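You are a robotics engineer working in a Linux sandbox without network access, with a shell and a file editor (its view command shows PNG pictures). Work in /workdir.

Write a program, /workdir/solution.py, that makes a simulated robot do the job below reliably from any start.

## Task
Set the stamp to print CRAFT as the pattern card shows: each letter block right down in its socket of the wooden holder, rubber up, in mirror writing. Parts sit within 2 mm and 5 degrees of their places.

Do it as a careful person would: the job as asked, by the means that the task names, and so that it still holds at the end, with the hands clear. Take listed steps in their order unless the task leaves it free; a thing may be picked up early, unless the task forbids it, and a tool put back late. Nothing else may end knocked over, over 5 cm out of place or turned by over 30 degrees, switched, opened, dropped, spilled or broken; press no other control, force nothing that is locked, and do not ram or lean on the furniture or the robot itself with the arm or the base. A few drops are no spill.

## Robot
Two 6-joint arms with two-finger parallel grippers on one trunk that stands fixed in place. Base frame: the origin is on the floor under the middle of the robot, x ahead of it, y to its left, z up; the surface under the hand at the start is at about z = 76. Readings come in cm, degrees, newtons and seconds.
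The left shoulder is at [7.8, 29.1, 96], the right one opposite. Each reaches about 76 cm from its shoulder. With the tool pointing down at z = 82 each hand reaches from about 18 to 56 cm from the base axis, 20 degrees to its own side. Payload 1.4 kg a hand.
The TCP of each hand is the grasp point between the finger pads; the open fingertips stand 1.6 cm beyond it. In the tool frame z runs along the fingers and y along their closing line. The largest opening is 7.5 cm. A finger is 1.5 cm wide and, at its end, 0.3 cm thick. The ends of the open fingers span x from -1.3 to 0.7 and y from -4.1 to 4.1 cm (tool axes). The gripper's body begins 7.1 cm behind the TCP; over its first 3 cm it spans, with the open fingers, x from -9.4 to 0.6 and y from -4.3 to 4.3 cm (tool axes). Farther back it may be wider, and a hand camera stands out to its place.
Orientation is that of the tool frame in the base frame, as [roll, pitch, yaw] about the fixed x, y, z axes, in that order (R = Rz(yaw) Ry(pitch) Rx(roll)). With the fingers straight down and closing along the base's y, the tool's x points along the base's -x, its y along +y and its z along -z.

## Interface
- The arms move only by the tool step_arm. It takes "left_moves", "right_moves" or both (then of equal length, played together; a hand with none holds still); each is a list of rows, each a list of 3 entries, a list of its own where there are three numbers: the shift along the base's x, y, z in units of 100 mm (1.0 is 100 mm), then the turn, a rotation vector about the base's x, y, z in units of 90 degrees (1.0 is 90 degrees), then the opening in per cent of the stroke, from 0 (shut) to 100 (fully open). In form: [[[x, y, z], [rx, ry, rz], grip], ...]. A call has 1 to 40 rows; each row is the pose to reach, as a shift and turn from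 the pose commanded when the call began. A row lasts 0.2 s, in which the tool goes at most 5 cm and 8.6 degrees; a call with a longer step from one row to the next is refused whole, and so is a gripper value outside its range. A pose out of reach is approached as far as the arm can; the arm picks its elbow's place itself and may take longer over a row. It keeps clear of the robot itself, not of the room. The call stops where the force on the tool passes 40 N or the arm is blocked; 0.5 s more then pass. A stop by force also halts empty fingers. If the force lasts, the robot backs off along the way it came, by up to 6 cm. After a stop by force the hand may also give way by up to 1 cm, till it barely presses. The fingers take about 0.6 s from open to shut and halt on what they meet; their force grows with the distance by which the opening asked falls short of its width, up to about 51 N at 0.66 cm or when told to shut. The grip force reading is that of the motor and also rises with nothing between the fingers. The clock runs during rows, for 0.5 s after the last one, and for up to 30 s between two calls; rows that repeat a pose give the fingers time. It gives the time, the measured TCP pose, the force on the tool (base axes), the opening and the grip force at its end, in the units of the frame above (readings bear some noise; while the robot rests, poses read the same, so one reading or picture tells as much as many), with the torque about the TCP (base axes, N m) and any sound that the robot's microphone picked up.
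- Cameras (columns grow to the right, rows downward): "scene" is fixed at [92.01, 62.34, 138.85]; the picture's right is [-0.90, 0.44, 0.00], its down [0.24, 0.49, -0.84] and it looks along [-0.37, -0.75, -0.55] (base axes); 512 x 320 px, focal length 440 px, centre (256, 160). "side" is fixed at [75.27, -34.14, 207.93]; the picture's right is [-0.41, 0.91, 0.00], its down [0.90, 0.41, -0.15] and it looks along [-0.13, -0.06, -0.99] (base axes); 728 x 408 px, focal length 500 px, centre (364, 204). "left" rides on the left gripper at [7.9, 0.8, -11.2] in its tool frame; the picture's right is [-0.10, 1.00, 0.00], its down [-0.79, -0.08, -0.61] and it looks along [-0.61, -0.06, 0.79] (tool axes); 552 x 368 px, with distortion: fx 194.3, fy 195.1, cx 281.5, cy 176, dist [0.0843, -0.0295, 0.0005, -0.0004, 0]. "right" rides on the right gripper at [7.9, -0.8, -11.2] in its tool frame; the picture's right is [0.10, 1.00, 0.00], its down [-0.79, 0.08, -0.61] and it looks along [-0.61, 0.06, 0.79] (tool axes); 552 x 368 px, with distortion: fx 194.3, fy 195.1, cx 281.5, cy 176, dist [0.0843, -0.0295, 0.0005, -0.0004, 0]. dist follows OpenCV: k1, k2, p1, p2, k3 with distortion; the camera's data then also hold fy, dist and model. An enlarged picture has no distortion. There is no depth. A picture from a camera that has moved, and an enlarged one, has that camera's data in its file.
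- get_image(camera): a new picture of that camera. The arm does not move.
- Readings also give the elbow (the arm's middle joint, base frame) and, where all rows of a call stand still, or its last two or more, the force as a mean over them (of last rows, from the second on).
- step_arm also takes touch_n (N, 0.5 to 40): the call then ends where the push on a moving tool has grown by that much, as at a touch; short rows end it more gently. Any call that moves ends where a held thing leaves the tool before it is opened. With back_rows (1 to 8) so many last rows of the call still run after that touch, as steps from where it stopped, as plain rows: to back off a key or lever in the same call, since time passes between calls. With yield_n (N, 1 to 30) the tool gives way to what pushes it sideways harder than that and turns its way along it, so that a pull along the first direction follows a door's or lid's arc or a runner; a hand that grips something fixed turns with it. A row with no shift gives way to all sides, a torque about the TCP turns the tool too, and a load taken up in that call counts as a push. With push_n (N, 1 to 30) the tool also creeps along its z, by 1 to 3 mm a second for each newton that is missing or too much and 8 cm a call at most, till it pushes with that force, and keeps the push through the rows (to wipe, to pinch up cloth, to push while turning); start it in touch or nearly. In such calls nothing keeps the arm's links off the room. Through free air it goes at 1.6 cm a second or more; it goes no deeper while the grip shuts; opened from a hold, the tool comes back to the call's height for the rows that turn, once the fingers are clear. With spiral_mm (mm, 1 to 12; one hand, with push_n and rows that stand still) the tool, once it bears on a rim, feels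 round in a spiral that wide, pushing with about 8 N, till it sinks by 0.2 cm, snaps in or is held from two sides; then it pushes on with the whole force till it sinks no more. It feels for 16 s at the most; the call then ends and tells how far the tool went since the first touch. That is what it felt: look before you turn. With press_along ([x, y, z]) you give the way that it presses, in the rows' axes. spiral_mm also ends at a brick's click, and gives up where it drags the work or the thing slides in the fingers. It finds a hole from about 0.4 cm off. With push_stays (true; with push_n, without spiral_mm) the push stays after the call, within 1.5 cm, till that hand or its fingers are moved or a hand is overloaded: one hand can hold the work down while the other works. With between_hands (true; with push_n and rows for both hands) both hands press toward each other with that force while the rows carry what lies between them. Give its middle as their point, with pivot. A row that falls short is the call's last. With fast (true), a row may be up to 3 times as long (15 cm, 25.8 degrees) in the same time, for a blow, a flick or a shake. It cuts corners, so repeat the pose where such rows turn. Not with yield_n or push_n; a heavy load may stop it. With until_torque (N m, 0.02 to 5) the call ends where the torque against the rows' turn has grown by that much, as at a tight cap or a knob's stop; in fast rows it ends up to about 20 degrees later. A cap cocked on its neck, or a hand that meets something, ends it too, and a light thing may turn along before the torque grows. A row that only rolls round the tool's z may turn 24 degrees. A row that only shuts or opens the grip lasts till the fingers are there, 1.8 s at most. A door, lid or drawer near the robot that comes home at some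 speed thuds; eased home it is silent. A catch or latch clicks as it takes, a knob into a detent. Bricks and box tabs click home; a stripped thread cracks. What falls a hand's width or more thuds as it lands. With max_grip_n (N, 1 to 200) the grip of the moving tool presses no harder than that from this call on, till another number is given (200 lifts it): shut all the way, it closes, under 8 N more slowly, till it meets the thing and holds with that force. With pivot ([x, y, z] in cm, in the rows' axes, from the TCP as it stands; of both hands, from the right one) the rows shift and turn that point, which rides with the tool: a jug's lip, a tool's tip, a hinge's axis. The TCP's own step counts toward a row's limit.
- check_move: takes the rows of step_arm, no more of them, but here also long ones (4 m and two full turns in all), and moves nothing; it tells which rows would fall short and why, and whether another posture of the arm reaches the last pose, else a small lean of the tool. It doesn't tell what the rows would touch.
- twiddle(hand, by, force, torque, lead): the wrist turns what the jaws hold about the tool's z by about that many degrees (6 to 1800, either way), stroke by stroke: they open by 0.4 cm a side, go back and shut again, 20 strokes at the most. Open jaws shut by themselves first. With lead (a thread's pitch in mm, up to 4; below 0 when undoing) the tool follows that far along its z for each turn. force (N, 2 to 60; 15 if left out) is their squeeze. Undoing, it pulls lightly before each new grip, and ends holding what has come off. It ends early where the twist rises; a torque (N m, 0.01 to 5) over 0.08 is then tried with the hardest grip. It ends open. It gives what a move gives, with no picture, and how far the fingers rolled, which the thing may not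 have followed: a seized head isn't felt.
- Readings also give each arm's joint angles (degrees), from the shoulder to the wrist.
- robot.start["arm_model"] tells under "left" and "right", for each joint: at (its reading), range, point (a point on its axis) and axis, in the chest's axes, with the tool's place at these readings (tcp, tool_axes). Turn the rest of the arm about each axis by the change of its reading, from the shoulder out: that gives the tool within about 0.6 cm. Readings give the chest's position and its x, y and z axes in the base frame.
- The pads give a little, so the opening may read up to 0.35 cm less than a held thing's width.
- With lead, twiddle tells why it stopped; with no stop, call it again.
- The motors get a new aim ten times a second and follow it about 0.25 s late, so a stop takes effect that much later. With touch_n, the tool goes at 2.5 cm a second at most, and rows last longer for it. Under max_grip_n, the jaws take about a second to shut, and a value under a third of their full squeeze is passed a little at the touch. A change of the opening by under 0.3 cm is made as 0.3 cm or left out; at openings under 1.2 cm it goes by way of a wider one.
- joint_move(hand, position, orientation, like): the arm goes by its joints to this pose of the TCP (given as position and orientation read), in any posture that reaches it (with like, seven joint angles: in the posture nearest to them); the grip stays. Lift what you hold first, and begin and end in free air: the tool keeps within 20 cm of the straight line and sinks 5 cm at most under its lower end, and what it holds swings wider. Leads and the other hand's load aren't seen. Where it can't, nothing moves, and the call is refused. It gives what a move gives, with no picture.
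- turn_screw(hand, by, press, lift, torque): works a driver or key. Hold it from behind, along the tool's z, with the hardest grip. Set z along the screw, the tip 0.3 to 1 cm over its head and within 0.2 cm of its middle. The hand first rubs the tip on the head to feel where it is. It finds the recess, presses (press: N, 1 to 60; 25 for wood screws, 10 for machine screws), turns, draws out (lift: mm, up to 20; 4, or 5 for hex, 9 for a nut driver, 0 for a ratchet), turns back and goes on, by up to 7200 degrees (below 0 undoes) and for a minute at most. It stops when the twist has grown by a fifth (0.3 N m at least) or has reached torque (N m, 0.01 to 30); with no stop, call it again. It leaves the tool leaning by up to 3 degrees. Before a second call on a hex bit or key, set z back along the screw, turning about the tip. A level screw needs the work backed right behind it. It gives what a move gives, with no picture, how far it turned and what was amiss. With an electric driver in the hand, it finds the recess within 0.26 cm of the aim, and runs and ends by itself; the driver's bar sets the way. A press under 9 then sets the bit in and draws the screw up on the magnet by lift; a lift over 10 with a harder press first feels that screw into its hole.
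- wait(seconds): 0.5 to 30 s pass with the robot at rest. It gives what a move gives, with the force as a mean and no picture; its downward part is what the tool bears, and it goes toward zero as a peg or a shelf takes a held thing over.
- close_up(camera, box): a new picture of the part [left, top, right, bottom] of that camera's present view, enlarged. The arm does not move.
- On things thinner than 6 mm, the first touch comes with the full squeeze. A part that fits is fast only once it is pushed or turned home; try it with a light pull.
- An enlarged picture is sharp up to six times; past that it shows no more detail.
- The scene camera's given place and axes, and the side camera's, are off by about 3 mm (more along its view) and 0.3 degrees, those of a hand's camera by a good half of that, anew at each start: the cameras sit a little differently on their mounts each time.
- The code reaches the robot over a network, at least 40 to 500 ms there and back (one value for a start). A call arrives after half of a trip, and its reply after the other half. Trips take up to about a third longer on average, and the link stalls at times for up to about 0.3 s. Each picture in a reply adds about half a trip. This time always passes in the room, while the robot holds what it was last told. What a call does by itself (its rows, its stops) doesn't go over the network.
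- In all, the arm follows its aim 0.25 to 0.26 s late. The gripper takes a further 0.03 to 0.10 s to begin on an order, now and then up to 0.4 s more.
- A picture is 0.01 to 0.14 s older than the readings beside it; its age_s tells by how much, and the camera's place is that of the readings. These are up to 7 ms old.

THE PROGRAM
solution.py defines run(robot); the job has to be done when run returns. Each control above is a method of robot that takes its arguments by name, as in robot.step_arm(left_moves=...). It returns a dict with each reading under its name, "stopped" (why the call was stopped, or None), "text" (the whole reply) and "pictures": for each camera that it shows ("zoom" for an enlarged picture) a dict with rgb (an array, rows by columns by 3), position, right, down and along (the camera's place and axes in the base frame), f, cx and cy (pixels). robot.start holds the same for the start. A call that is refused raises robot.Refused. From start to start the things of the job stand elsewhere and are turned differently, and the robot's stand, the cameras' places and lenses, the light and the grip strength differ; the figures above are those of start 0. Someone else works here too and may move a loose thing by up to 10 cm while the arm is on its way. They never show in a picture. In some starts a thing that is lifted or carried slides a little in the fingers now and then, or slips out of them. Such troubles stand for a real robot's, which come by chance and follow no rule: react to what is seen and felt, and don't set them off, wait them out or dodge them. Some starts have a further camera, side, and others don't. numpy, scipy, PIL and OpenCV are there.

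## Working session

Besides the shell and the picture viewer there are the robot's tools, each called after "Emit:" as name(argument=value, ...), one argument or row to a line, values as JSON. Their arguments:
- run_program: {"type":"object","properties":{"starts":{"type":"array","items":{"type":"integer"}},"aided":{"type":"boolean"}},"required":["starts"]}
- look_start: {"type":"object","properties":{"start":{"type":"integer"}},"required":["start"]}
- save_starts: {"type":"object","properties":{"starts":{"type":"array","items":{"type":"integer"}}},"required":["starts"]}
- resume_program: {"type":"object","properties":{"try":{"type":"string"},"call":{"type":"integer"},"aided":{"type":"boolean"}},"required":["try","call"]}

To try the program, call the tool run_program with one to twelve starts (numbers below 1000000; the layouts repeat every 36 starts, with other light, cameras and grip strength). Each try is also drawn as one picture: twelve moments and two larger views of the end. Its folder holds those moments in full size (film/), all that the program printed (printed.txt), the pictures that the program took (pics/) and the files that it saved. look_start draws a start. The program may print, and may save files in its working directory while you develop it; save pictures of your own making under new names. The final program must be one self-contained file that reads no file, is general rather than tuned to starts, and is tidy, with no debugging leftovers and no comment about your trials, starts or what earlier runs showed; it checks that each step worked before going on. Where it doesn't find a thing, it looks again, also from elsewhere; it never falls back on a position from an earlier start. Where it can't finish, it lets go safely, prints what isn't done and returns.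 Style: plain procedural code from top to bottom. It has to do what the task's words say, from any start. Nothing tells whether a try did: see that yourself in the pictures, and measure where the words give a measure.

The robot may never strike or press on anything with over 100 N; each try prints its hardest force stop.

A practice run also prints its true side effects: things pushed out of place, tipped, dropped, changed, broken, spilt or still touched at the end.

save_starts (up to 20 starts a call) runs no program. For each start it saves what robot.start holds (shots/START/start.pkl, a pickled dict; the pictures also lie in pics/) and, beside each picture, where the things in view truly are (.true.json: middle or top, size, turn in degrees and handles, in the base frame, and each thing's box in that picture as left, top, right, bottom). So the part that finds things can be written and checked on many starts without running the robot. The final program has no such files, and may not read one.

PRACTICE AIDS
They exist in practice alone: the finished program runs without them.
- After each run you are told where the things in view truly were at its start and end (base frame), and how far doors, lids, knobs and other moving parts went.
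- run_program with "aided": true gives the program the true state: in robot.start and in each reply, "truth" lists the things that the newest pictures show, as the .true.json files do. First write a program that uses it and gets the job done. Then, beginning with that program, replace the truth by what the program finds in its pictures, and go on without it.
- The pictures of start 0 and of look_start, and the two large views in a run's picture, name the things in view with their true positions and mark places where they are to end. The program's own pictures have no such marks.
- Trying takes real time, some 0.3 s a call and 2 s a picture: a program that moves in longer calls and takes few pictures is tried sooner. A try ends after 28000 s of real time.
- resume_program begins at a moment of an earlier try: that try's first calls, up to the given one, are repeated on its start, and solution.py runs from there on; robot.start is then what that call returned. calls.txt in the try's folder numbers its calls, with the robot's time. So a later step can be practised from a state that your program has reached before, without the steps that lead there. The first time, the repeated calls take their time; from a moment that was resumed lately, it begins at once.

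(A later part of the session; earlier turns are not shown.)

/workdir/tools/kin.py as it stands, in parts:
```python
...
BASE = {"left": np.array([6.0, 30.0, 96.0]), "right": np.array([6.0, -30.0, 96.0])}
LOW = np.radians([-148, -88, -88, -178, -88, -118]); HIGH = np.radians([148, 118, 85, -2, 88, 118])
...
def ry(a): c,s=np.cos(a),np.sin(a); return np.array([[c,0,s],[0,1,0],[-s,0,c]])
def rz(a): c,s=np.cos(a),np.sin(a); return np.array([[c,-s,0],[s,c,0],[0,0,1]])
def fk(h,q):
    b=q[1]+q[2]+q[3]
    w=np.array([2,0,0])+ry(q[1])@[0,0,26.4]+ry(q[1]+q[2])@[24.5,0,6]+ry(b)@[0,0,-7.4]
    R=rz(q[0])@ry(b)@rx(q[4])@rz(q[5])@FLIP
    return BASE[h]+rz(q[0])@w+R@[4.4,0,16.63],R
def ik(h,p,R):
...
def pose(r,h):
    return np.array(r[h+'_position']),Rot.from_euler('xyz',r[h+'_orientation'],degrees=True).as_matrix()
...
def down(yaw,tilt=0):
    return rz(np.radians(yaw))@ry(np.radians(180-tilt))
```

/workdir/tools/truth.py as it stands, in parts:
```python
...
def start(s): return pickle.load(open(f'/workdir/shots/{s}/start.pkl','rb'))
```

```bash
cd /workdir; python3 - <<'E'
import sys; sys.path.insert(0,'tools')
from kin import *
import pickle
np.set_printoptions(precision=2,suppress=True,linewidth=170,floatmode='fixed')
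import importlib
try:
    import matplotlib; matplotlib.use('Agg'); import matplotlib.pyplot as plt; print('mpl')
except Exception as e: print(e)
for run in ['006_start0','006_start41']:
    L=pickle.load(open(f'runs/{run}/log.pkl','rb'))
    for i,(tag,q,r) in enumerate(L):
        if tag=='start': q0=q
        qr=ik('right',*pose(r,'right'))
        if (run=='006_start0' and i<46) or tag!='step' and tag!='away' or i%46 in(8,24):
            print(tag[:5].ljust(5),'%.1f'%np.degrees(q-q0)[0],np.degrees(qr-q0),np.degrees(qr-q),r['right_ft_force'])
E
```

```text
No module named 'matplotlib'
start 0.0 [ 0.34 -1.26  1.58  0.54  0.69 -0.71] [ 0.34 -1.26  1.58  0.54  0.69 -0.71] [-8.5, -4.7, -0.9]
step  0.3 [ 0.40 -1.02  1.02  0.66  0.64 -0.26] [ 0.10 -1.32  1.32  0.36  0.34 -0.56] [-8.1, -6.0, -0.3]
step  0.6 [ 0.52 -0.93  1.13  0.51  0.74  0.11] [-0.08 -1.53  1.73 -0.09  0.14 -0.49] [-8.2, -5.2, -1.3]
step  0.9 [ 0.73 -0.70  0.98  0.56  0.73  0.19] [-0.17 -1.60  1.88 -0.34 -0.17 -0.71] [-10.0, -6.9, -1.2]
step  1.2 [ 0.74  0.04 -0.25  0.64  0.80  0.71] [-0.46 -1.16  0.95 -0.56 -0.40 -0.49] [-9.8, -7.3, -2.0]
step  1.5 [ 0.95  0.25 -0.42  0.75  0.95  0.98] [-0.55 -1.25  1.08 -0.75 -0.55 -0.52] [-8.3, -7.3, -0.9]
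step  1.8 [ 1.49  0.62 -0.81  1.06  1.06  1.22] [-0.31 -1.18  0.99 -0.74 -0.74 -0.58] [-6.9, -6.4, -0.5]
step  2.1 [ 1.79  0.66 -0.91  1.22  1.27  1.40] [-0.31 -1.44  1.19 -0.88 -0.83 -0.70] [-6.9, -6.1, -0.8]
step  2.4 [ 1.99  1.28 -1.63  2.03  1.65  1.64] [-0.41 -1.12  0.77 -0.37 -0.75 -0.76] [-8.7, -6.6, -0.2]
step  2.1 [ 1.93  1.27 -1.62  2.03  1.65  1.61] [-0.17 -0.83  0.48 -0.07 -0.45 -0.49] [-4.9, -3.8, -0.2]
step  1.8 [ 1.85  1.16 -1.45  1.89  1.59  1.59] [ 0.05 -0.64  0.35  0.09 -0.21 -0.21] [-2.4, -0.9, 0.3]
step  1.5 [ 1.70  1.19 -1.50  1.91  1.60  1.64] [ 0.20 -0.31  0.00  0.41  0.10  0.14] [-4.0, -3.4, -0.5]
step  1.2 [ 1.63  1.16 -1.46  1.88  1.44  1.51] [ 0.43 -0.04 -0.26  0.68  0.24  0.31] [-1.2, -0.1, -0.6]
step  0.9 [ 1.44  1.20 -1.45  1.48  1.43  1.33] [ 0.54  0.30 -0.55  0.58  0.53  0.43] [5.0, 4.3, 0.5]
step  0.6 [ 1.11  1.18 -1.39  1.44  1.05  1.16] [ 0.51  0.58 -0.79  0.84  0.45  0.56] [1.8, 1.8, -0.4]
step  0.3 [ 0.76  1.16 -1.32  1.16  0.85  0.94] [ 0.46  0.86 -1.02  0.86  0.55  0.64] [5.6, 5.5, 1.4]
step  0.0 [ 0.42  1.22 -1.27  1.12  0.74  0.68] [ 0.42  1.22 -1.27  1.12  0.74  0.68] [5.2, 4.6, 1.6]
step  -0.3 [ 0.11  1.17 -0.31  0.29  0.27  0.48] [ 0.41  1.47 -0.61  0.59  0.57  0.78] [8.4, 6.4, 0.5]
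step  -0.6 [-0.12  1.02  0.05 -0.05 -0.08 -0.27] [ 0.48  1.62 -0.55  0.55  0.52  0.33] [9.6, 6.9, 0.7]
step  -0.9 [-0.48  0.40  0.64 -0.45 -0.15 -0.38] [ 0.42  1.30 -0.26  0.45  0.75  0.52] [9.1, 6.8, 0.4]
step  -1.2 [-0.82  0.34  0.71 -0.50 -0.45 -0.52] [ 0.38  1.54 -0.49  0.70  0.75  0.68] [9.1, 6.6, -0.8]
step  -1.5 [-1.17 -0.33  1.51 -1.24 -0.98 -1.01] [0.33 1.17 0.01 0.26 0.52 0.49] [7.4, 6.4, -0.6]
step  -1.8 [-1.36 -0.32  1.54 -1.30 -1.29 -1.22] [ 0.44  1.48 -0.26  0.50  0.51  0.58] [4.2, 3.7, -0.9]
step  -2.1 [-1.74 -0.36  1.57 -1.41 -1.28 -1.32] [ 0.36  1.74 -0.53  0.69  0.82  0.78] [7.5, 6.2, -0.9]
step  -2.4 [-1.92 -0.85  1.73 -1.70 -1.79 -2.06] [ 0.48  1.55 -0.67  0.70  0.61  0.34] [9.2, 6.8, 0.6]
step  -2.1 [-1.90 -0.92  1.91 -1.88 -1.70 -1.98] [ 0.20  1.18 -0.19  0.22  0.40  0.12] [8.8, 6.9, 1.0]
step  -1.8 [-1.73 -0.78  1.70 -1.68 -1.72 -1.95] [ 0.07  1.02 -0.10  0.12  0.08 -0.15] [2.2, 0.9, -0.8]
step  -1.5 [-1.59 -0.86  1.84 -1.79 -1.64 -1.99] [-0.09  0.64  0.34 -0.29 -0.14 -0.49] [3.3, 0.9, -0.1]
step  -1.2 [-1.59 -0.80  1.75 -1.69 -1.55 -1.80] [-0.39  0.40  0.55 -0.49 -0.35 -0.60] [1.2, -0.3, -2.4]
step  -0.9 [-1.52 -0.88  1.90 -1.80 -1.33 -1.28] [-0.62  0.02  1.00 -0.90 -0.43 -0.38] [-0.8, -1.9, -1.7]
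step  -0.6 [-1.21 -0.86  1.74 -1.10 -1.26 -1.15] [-0.61 -0.26  1.14 -0.50 -0.66 -0.55] [-6.2, -4.7, -2.2]
step  -0.3 [-0.86 -0.86  1.73 -1.09 -0.91 -0.71] [-0.56 -0.56  1.43 -0.79 -0.61 -0.41] [-5.4, -4.4, -1.2]
step  0.0 [-0.60 -0.79  0.49 -0.08 -0.51 -0.55] [-0.60 -0.79  0.49 -0.08 -0.51 -0.55] [-6.8, -6.9, -1.4]
step  0.3 [-0.31 -0.80  0.51 -0.01 -0.28 -0.35] [-0.61 -1.10  0.81 -0.31 -0.58 -0.65] [-8.2, -5.3, -1.3]
step  0.6 [ 0.22 -0.80  0.49  0.01 -0.09  0.01] [-0.38 -1.40  1.09 -0.59 -0.69 -0.59] [-7.7, -7.2, -0.9]
step  0.9 [ 0.39 -0.70  0.70 -0.00  0.54  0.30] [-0.51 -1.60  1.60 -0.90 -0.36 -0.60] [-9.1, -7.8, -1.5]
step  1.2 [ 0.70 -0.15 -0.22  0.77  0.68  0.85] [-0.50 -1.35  0.98 -0.43 -0.52 -0.35] [-3.8, -3.9, -0.4]
away  4.0 [ 3.82 -0.59 -0.42  3.00  3.51  3.47] [-0.18  1.41  1.58 -1.00 -0.49 -0.53] [0.8, 0.7, -2.9]
back  0.0 [ 0.17 -0.49 -0.23  1.05  0.60  0.69] [ 0.17 -0.49 -0.23  1.05  0.60  0.69] [-4.2, -1.8, 0.2]
dithe 0.0 [ 0.04 -0.11  0.26  0.17  0.06 -0.17] [ 0.04 -0.11  0.26  0.17  0.06 -0.17] [3.5, 1.8, 0.7]
away  -4.0 [-3.63 -0.15  1.07 -3.19 -3.35 -3.62] [ 0.37  1.85 -0.93  0.81  0.65  0.38] [9.5, 6.2, 0.9]
back  0.0 [-0.03 -0.20  0.97 -0.60 -0.77 -0.77] [-0.03 -0.20  0.97 -0.60 -0.77 -0.77] [-7.1, -5.3, -3.3]
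dithe 0.0 [ 0.12  0.78  0.20  0.01  0.15 -0.21] [ 0.12  0.78  0.20  0.01  0.15 -0.21] [1.0, 1.2, -1.3]
away  4.0 [ 3.77 -0.88 -0.60  3.47  3.51  3.51] [-0.23  1.12  1.40 -0.53 -0.49 -0.49] [-1.4, -0.8, -3.4]
back  0.0 [-0.04 -0.72  0.10  0.01  0.57  0.68] [-0.04 -0.72  0.10  0.01  0.57  0.68] [3.6, 3.0, 2.2]
dithe 0.0 [-0.05 -0.03  0.29  0.17  0.08  0.10] [-0.05 -0.03  0.29  0.17  0.08  0.10] [0.5, 0.8, 0.5]
start 0.0 [ 0.13  1.09 -0.47  0.33 -0.56 -0.53] [ 0.13  1.09 -0.47  0.33 -0.56 -0.53] [6.2, 4.6, -1.1]
step  2.4 [ 1.99  1.56 -1.69  2.12  1.74  1.83] [-0.41 -0.84  0.71 -0.28 -0.66 -0.57] [-5.2, -4.9, 0.2]
step  -2.4 [-2.01 -1.07  1.56 -1.87 -1.84 -1.77] [ 0.39  1.33 -0.84  0.53  0.56  0.63] [5.0, 4.7, 0.0]
back  0.0 [ 0.21 -0.75 -0.69  0.80  0.48  0.59] [ 0.21 -0.75 -0.69  0.80  0.48  0.59] [1.6, 1.2, 2.3]
dithe 0.0 [-0.07 -0.08  0.37 -0.01  0.04 -0.03] [-0.07 -0.08  0.37 -0.01  0.04 -0.03] [1.5, 0.2, 0.4]
back  0.0 [-0.19 -0.85  1.33 -0.53 -0.58 -0.71] [-0.19 -0.85  1.33 -0.53 -0.58 -0.71] [-3.5, -2.9, -2.1]
dithe 0.0 [-0.13 -0.16  0.13  0.09  0.08  0.03] [-0.13 -0.16  0.13  0.09  0.08  0.03] [-2.0, -1.4, 0.5]
back  0.0 [ 0.42 -0.78 -0.28  0.27  0.46  0.47] [ 0.42 -0.78 -0.28  0.27  0.46  0.47] [0.6, 1.3, 1.8]
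dithe 0.0 [ 0.07 -0.38  0.59 -0.20 -0.00 -0.17] [ 0.07 -0.38  0.59 -0.20 -0.00 -0.17] [-3.2, -0.7, 0.1]
start 0.0 [-0.32 -1.10  0.78  1.09  0.47  0.34] [-0.32 -1.10  0.78  1.09  0.47  0.34] [-7.5, -6.7, -0.6]
step  2.4 [ 1.84  1.02 -1.24  1.81  1.98  1.80] [-0.56 -1.38  1.16 -0.59 -0.42 -0.60] [-8.6, -8.6, -1.6]
step  -2.4 [-1.96 -0.14  0.70 -1.00 -1.98 -1.96] [ 0.44  2.26 -1.70  1.40  0.42  0.44] [10.4, 6.7, 0.6]
back  0.0 [-0.02  0.06 -0.52  0.48  0.88  0.70] [-0.02  0.06 -0.52  0.48  0.88  0.70] [5.0, 3.9, 1.3]
dithe 0.0 [ 0.04  0.03 -0.12  0.25  0.12  0.05] [ 0.04  0.03 -0.12  0.25  0.12  0.05] [-2.6, -1.8, -0.1]
back  0.0 [ 0.05 -0.06  1.19 -0.43 -0.49 -0.61] [ 0.05 -0.06  1.19 -0.43 -0.49 -0.61] [-5.0, -4.3, -2.7]
dithe 0.0 [-0.02 -0.07 -0.26  0.14  0.11  0.04] [-0.02 -0.07 -0.26  0.14  0.11  0.04] [-1.3, -1.1, 1.0]
back  0.0 [ 0.08  0.06 -0.87  0.79  0.57  0.51] [ 0.08  0.06 -0.87  0.79  0.57  0.51] [2.8, 1.2, 2.1]
dithe 0.0 [ 0.08  0.00  0.41 -0.06  0.00 -0.02] [ 0.08  0.00  0.41 -0.06  0.00 -0.02] [-6.7, -5.0, -2.0]
start 0.0 [ 0.47  1.39 -0.74  0.70 -0.35 -0.38] [ 0.47  1.39 -0.74  0.70 -0.35 -0.38] [6.1, 6.4, -1.5]
step  2.4 [ 1.91  1.44 -1.14  1.53  2.00  2.01] [-0.49 -0.96  1.26 -0.87 -0.40 -0.39] [-3.7, -2.8, -0.6]
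step  -2.4 [-1.96 -1.00  1.93 -1.94 -1.85 -1.82] [ 0.44  1.40 -0.47  0.46  0.55  0.58] [5.0, 3.1, -1.1]
back  0.0 [ 0.47 -0.75 -0.75  0.70  0.60  0.52] [ 0.47 -0.75 -0.75  0.70  0.60  0.52] [0.4, 0.7, 2.5]
dithe 0.0 [ 0.06  0.23  0.15  0.05 -0.07 -0.07] [ 0.06  0.23  0.15  0.05 -0.07 -0.07] [-0.4, -0.8, -0.6]
back  0.0 [-0.14 -0.28  1.15 -0.98 -0.66 -0.46] [-0.14 -0.28  1.15 -0.98 -0.66 -0.46] [-2.6, -3.2, -0.9]
dithe 0.0 [-0.13  0.17  0.36 -0.11  0.06  0.13] [-0.13  0.17  0.36 -0.11  0.06  0.13] [-0.5, -0.5, -1.6]
back  0.0 [ 0.40 -0.57 -0.45  0.45  0.56  0.50] [ 0.40 -0.57 -0.45  0.45  0.56  0.50] [-0.3, 0.8, 2.9]
dithe 0.0 [-0.12  0.22  0.41 -0.01  0.17  0.22] [-0.12  0.22  0.41 -0.01  0.17  0.22] [-0.1, 0.0, -1.1]
```

```bash
cd /workdir; cat > tools/cal_holder.py <<'E'
import pickle,numpy as np,cv2
from scipy.optimize import least_squares
from scipy.spatial.transform import Rotation as Rot
PP=pickle.load(open('out/P.pkl','rb'))
A='''(2.5*P,-Wo,0):(67,157);(2.5*P,Wo,0):(133,769);(1.5*P,-Wo,0):(628,215);(1.5*P,Wo,0):(640,819);(2.5*P,-Wo,-D):(136,88);(1.5*P,-Wo,-D):(667,149);(2.5*P,-Wp,-D):(135,58);(2.5*P,-Wp,-D-Tp):(148,42);(2.5*P,-Wo+f,0):(70,186);(2.5*P,-b,0):(73,205);(2.5*P-f,-b,0):(102,208);(2.5*P-f-c,-b,-cz):(132,207);(2.5*P-f,b,0):(160,729);(2.5*P-f-c,b,-cz):(187,719);(2.5*P-f-c,b,-D):(232,648);(1.5*P+f,-b,0):(596,265);(1.5*P-f,-b,0):(663,271);(1.5*P+f,b,0):(613,779);(1.5*P-f,b,0):(667,785);(1.5*P-f-c,b,-D):(722,703)'''
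B='''(2.5*P,Wo,0):(920,515);(2.5*P,-Wo,0):(1530,265);(1.5*P,-Wo,0):(1715,741);(2.5*P,-Wo,-D):(1526,185);(2.5*P,-Wp,-D):(1548,176);(2.5*P,-Wp,-D-Tp):(1546,163);(2.5*P,Wp,-D-Tp):(917,428);(2.5*P,b,0):(958,498);(2.5*P,-b,0):(1485,283);(2.5*P-f,-b,0):(1499,316);(2.5*P-f,b,0):(973,529);(1.5*P+f+c,b,-D):(1172,806);(1.5*P+f,-b,0):(1658,724)'''
obs=[]
for s,i,off in[(A,1,(160,30)),(B,10,(130-270,20))]:
    o=[(t.split(':')[0],(np.array(eval(t.split(':')[1]))+.5)/3-.5+off) for t in s.split(';')]
    obs.append((PP[i],o))
names=['Wo','D','Wp','Tp','f','c','cz']
def res(x):
    d=dict(zip(names,x));d['P']=2.76;d['b']=d['Wo']-d['f']-d['c'];r=[]
    for k,(p,o) in enumerate(obs):
        X=np.array([eval(a,d) for a,_ in o]);v=x[7+6*k:13+6*k]
        C=Rot.from_rotvec(v[:3]).apply(X)+v[3:]
        r.append((C[:,:2]/C[:,2:]*p['f']+[p['cx'],p['cy']]-np.array([u for _,u in o])).ravel())
    return np.concatenate(r)
x=[1.68,1.2,1.83,.2,.15,.1,.1]
for p,o in obs:
    Rc=np.array([p['right'],p['down'],p['along']]);Rh=Rot.from_euler('z',-89,degrees=True).as_matrix()
    x+=list(Rot.from_matrix(Rc@Rh).as_rotvec())+list(Rc@(np.array([44.1,-3.9,79.1])-p['position']))
s=least_squares(res,x,loss='soft_l1',f_scale=.5);print(dict(zip(names,s.x.round(3))),np.abs(s.fun).mean(),np.abs(s.fun).max())
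for k in range(2): print(np.round(x[10+6*k:13+6*k],2),s.x[10+6*k:13+6*k].round(2),(Rot.from_rotvec(x[7+6*k:10+6*k])*Rot.from_rotvec(s.x[7+6*k:10+6*k]).inv()).as_rotvec(degrees=True).round(1))
E
python3 tools/cal_holder.py; python3 - <<'E'
import pickle,numpy as np,cv2
P=pickle.load(open('/workdir/out/P.pkl','rb'))
a=cv2.resize(P[22]['rgb'][40:340,180:460,::-1],None,fx=3,fy=3,interpolation=cv2.INTER_CUBIC)
b=cv2.resize(P[24]['rgb'][50:350,170:400,::-1],None,fx=3,fy=3,interpolation=cv2.INTER_CUBIC)
cv2.imwrite('/workdir/out/a.png',np.hstack([a,b]))
E
```

```text
{'Wo': np.float64(1.679), 'D': np.float64(1.094), 'Wp': np.float64(1.829), 'Tp': np.float64(0.243), 'f': np.float64(0.163), 'c': np.float64(0.085), 'cz': np.float64(0.157)} 0.5386727544565024 2.4025587438632527
[ 0.06 -3.8  18.67] [ 0.19 -3.81 18.86] [ 0.4  0.  -2.1]
[ 2.19 -0.38 20.87] [ 2.43 -0.12 21.45] [ 1.   0.5 -1.3]
```

View /workdir/out/a.png

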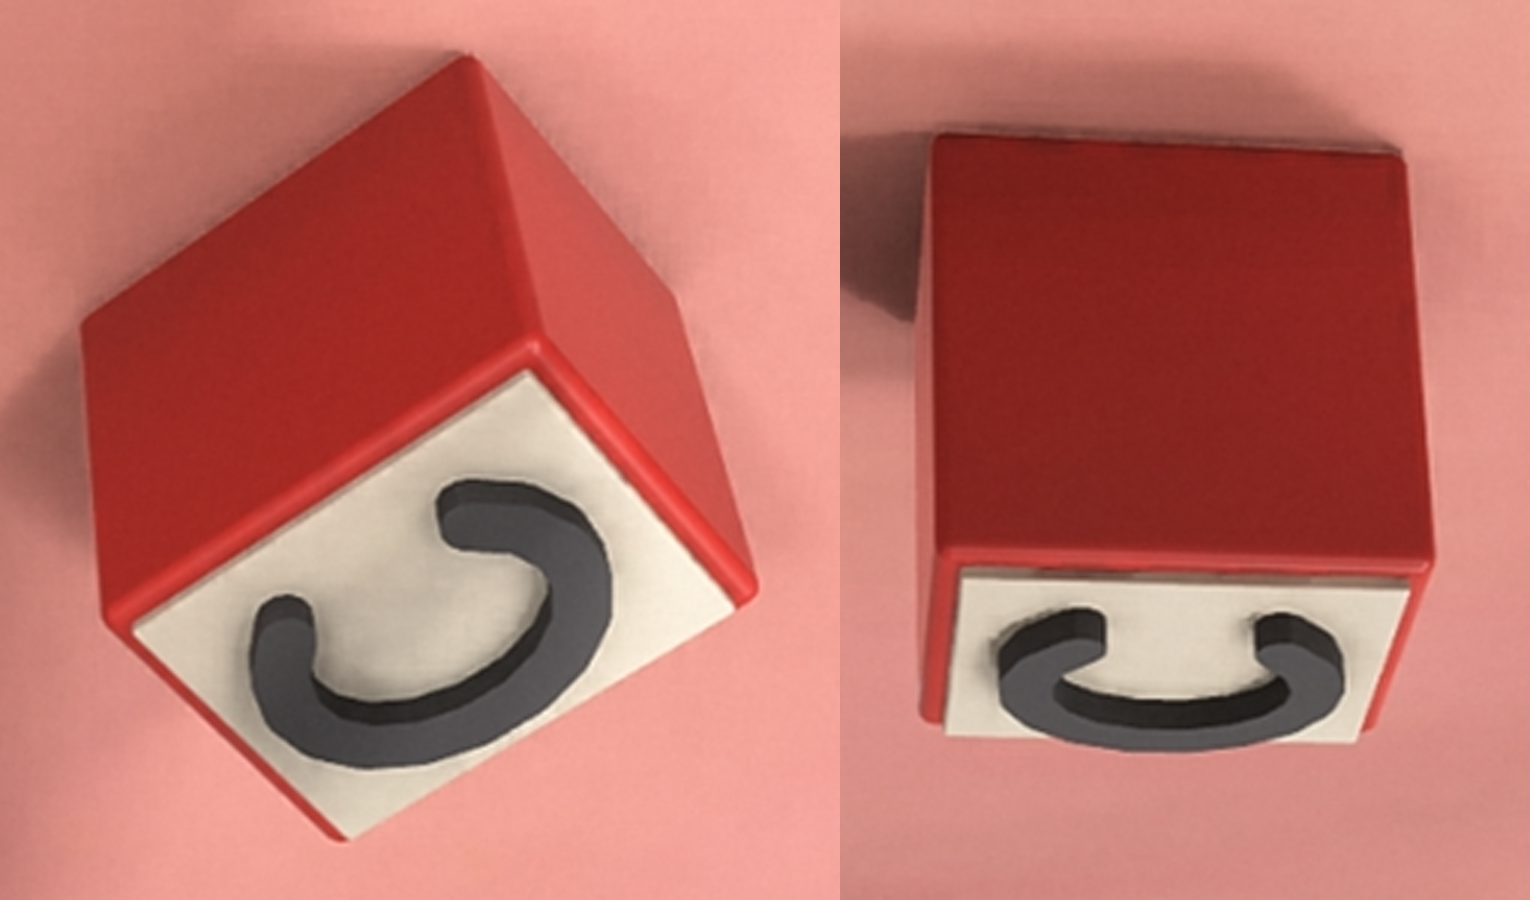

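```bash
cd /workdir; df -h . | tail -1; cat tools/kin.py > solution.py; cat >> solution.py <<'E'
import pickle
LOG=[]
def ok(q): return q is not None and (q>LOW+0.04).all() and (q<HIGH-0.04).all() and q[2]>np.radians(-66)
def lean(h,p,R):
    p=np.array(p,float); d=p-BASE[h]; a=np.arctan2(d[1],d[0])
    for t in range(0,70,3):
        q=ik(h,p,rz(a)@ry(-np.radians(t))@rz(-a)@R)
        if ok(q): return q
def run(robot):
    cmd={h:ik(h,*pose(robot.start,h)) for h in BASE}; last=[robot.start]
    T={t['name']:t for t in robot.start['truth']}
    def goq(h,q,g=0,hold=5):
        n=int(np.abs(np.degrees(q-cmd[h])).max()/3.5)+1
        qs=[cmd[h]+(q-cmd[h])*i/n for i in range(1,n+1)]+[q]*hold
        while qs:
            p0,R0=fk(h,cmd[h]); rows=[]
            for q in qs[:40]:
                p,R=fk(h,q); rows.append([list((p-p0)/10),list(Rot.from_matrix(R@R0.T).as_rotvec(degrees=True)/90),g])
            last[0]=robot.step_arm(**{h+'_moves':rows}); cmd[h]=q; qs=qs[40:]
            if last[0]['stopped']: print(last[0]['stopped'])
    def snap(h,tag,box=None):
        r=robot.get_image(camera=h) if box is None else robot.close_up(camera=h,box=box)
        c=list(r['pictures'].values())[0]
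        for t in r['truth']: T[t['name']]=t
        LOG.append(dict(tag=tag,hand=h,box=box,cam={k:v for k,v in c.items() if k!='rgb'},read={k:v for k,v in last[0].items() if k.startswith(h)},cmd=cmd[h],truth={n:t for n,t in T.items() if 'block' in n or 'stamp' in n or 'board' in n}))
        return c
    def zoom_at(h,tag,P,k):
        p,R=pose(last[0],h); c=CAM[h]
        d=c[1]@(R.T@(np.array(P)-p)-c[0]); x,y=d[:2]/d[2]
        r2=x*x+y*y; s=1+0.0843*r2-0.0295*r2*r2
        H,W=368,552
        u=np.clip(281.5+194.3*x*s,W/k/2,W-W/k/2); v=np.clip(176+195.1*y*s,H/k/2,H-H/k/2)
        return snap(h,tag,[int(u-W/k/2),int(v-H/k/2),int(u+W/k/2),int(v+H/k/2)])
    CAM={}
    for h in BASE:
        p,R=pose(robot.start,h); c=robot.start['pictures'][h]
        CAM[h]=(R.T@(c['position']-p),np.array([c['right'],c['down'],c['along']])@R)
    park={'left':lean('left',[24,40,100],down(15)),'right':lean('right',[26,-34,100],down(-10))}
    for h in BASE: goq(h,park[h])
    for h,s in (('left',1),('right',-1)):
        goq(h,lean(h,[31,s*12,99],down(-s*10)))
        snap(h,'near')
        zoom_at(h,'tips',fk(h,cmd[h])[0],6)
        goq(h,lean(h,[33,s*13,110],down(-s*10,20)))
        snap(h,'far')
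        for n,t in list(T.items()):
            if 'block' in n and s*t['centre'][1]>-4: zoom_at(h,'far '+n,t['centre'],6)
        if h=='right':
            zoom_at(h,'far holder',T['stamp holder']['centre'],3)
        for n,t in list(T.items()):
            if 'block' in n and s*t['centre'][1]>s*2 and n.split()[0] not in('white','purple'):
                P=np.array(t['centre']); d=P-BASE[h]; a=np.degrees(np.arctan2(d[1],d[0]))
                if np.hypot(*d[:2])>66: continue
                yaw=a+(t['yaw']-a+45)%90-45
                goq(h,lean(h,P+[0,0,14],down(yaw)),60,0)
                goq(h,lean(h,P+[0,0,6.5],down(yaw)),60)
                zoom_at(h,'hover '+n,P,3)
                goq(h,lean(h,P+[0,0,14],down(yaw)),60,0)
        P=np.array(T['stamp holder']['centre']); y0=T['stamp holder']['yaw']+90
        views=[([0,0,9],y0,5),([-12,0,14],y0,10),([2,0,16],y0+60,0),([-6,6,14],y0-40,20),([0,0,10],y0,25),([-10,-8,22],y0+30,15)] if h=='right' else [([-8,18,15],-50,15),([-12,14,20],-30,15)]
        for o,y,tl in views:
            q=lean(h,P+o,down(y,tl))
            if q is None: continue
            goq(h,q,40)
            zoom_at(h,'holder',P,2.3)
        goq(h,lean(h,[31,s*20,99],down(0)),0,0)
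        goq(h,park[h],0,0)
    pickle.dump(LOG,open('log.pkl','wb'))
E
```

```text
/dev/vda        252G  1.7G   80G   2% /
```

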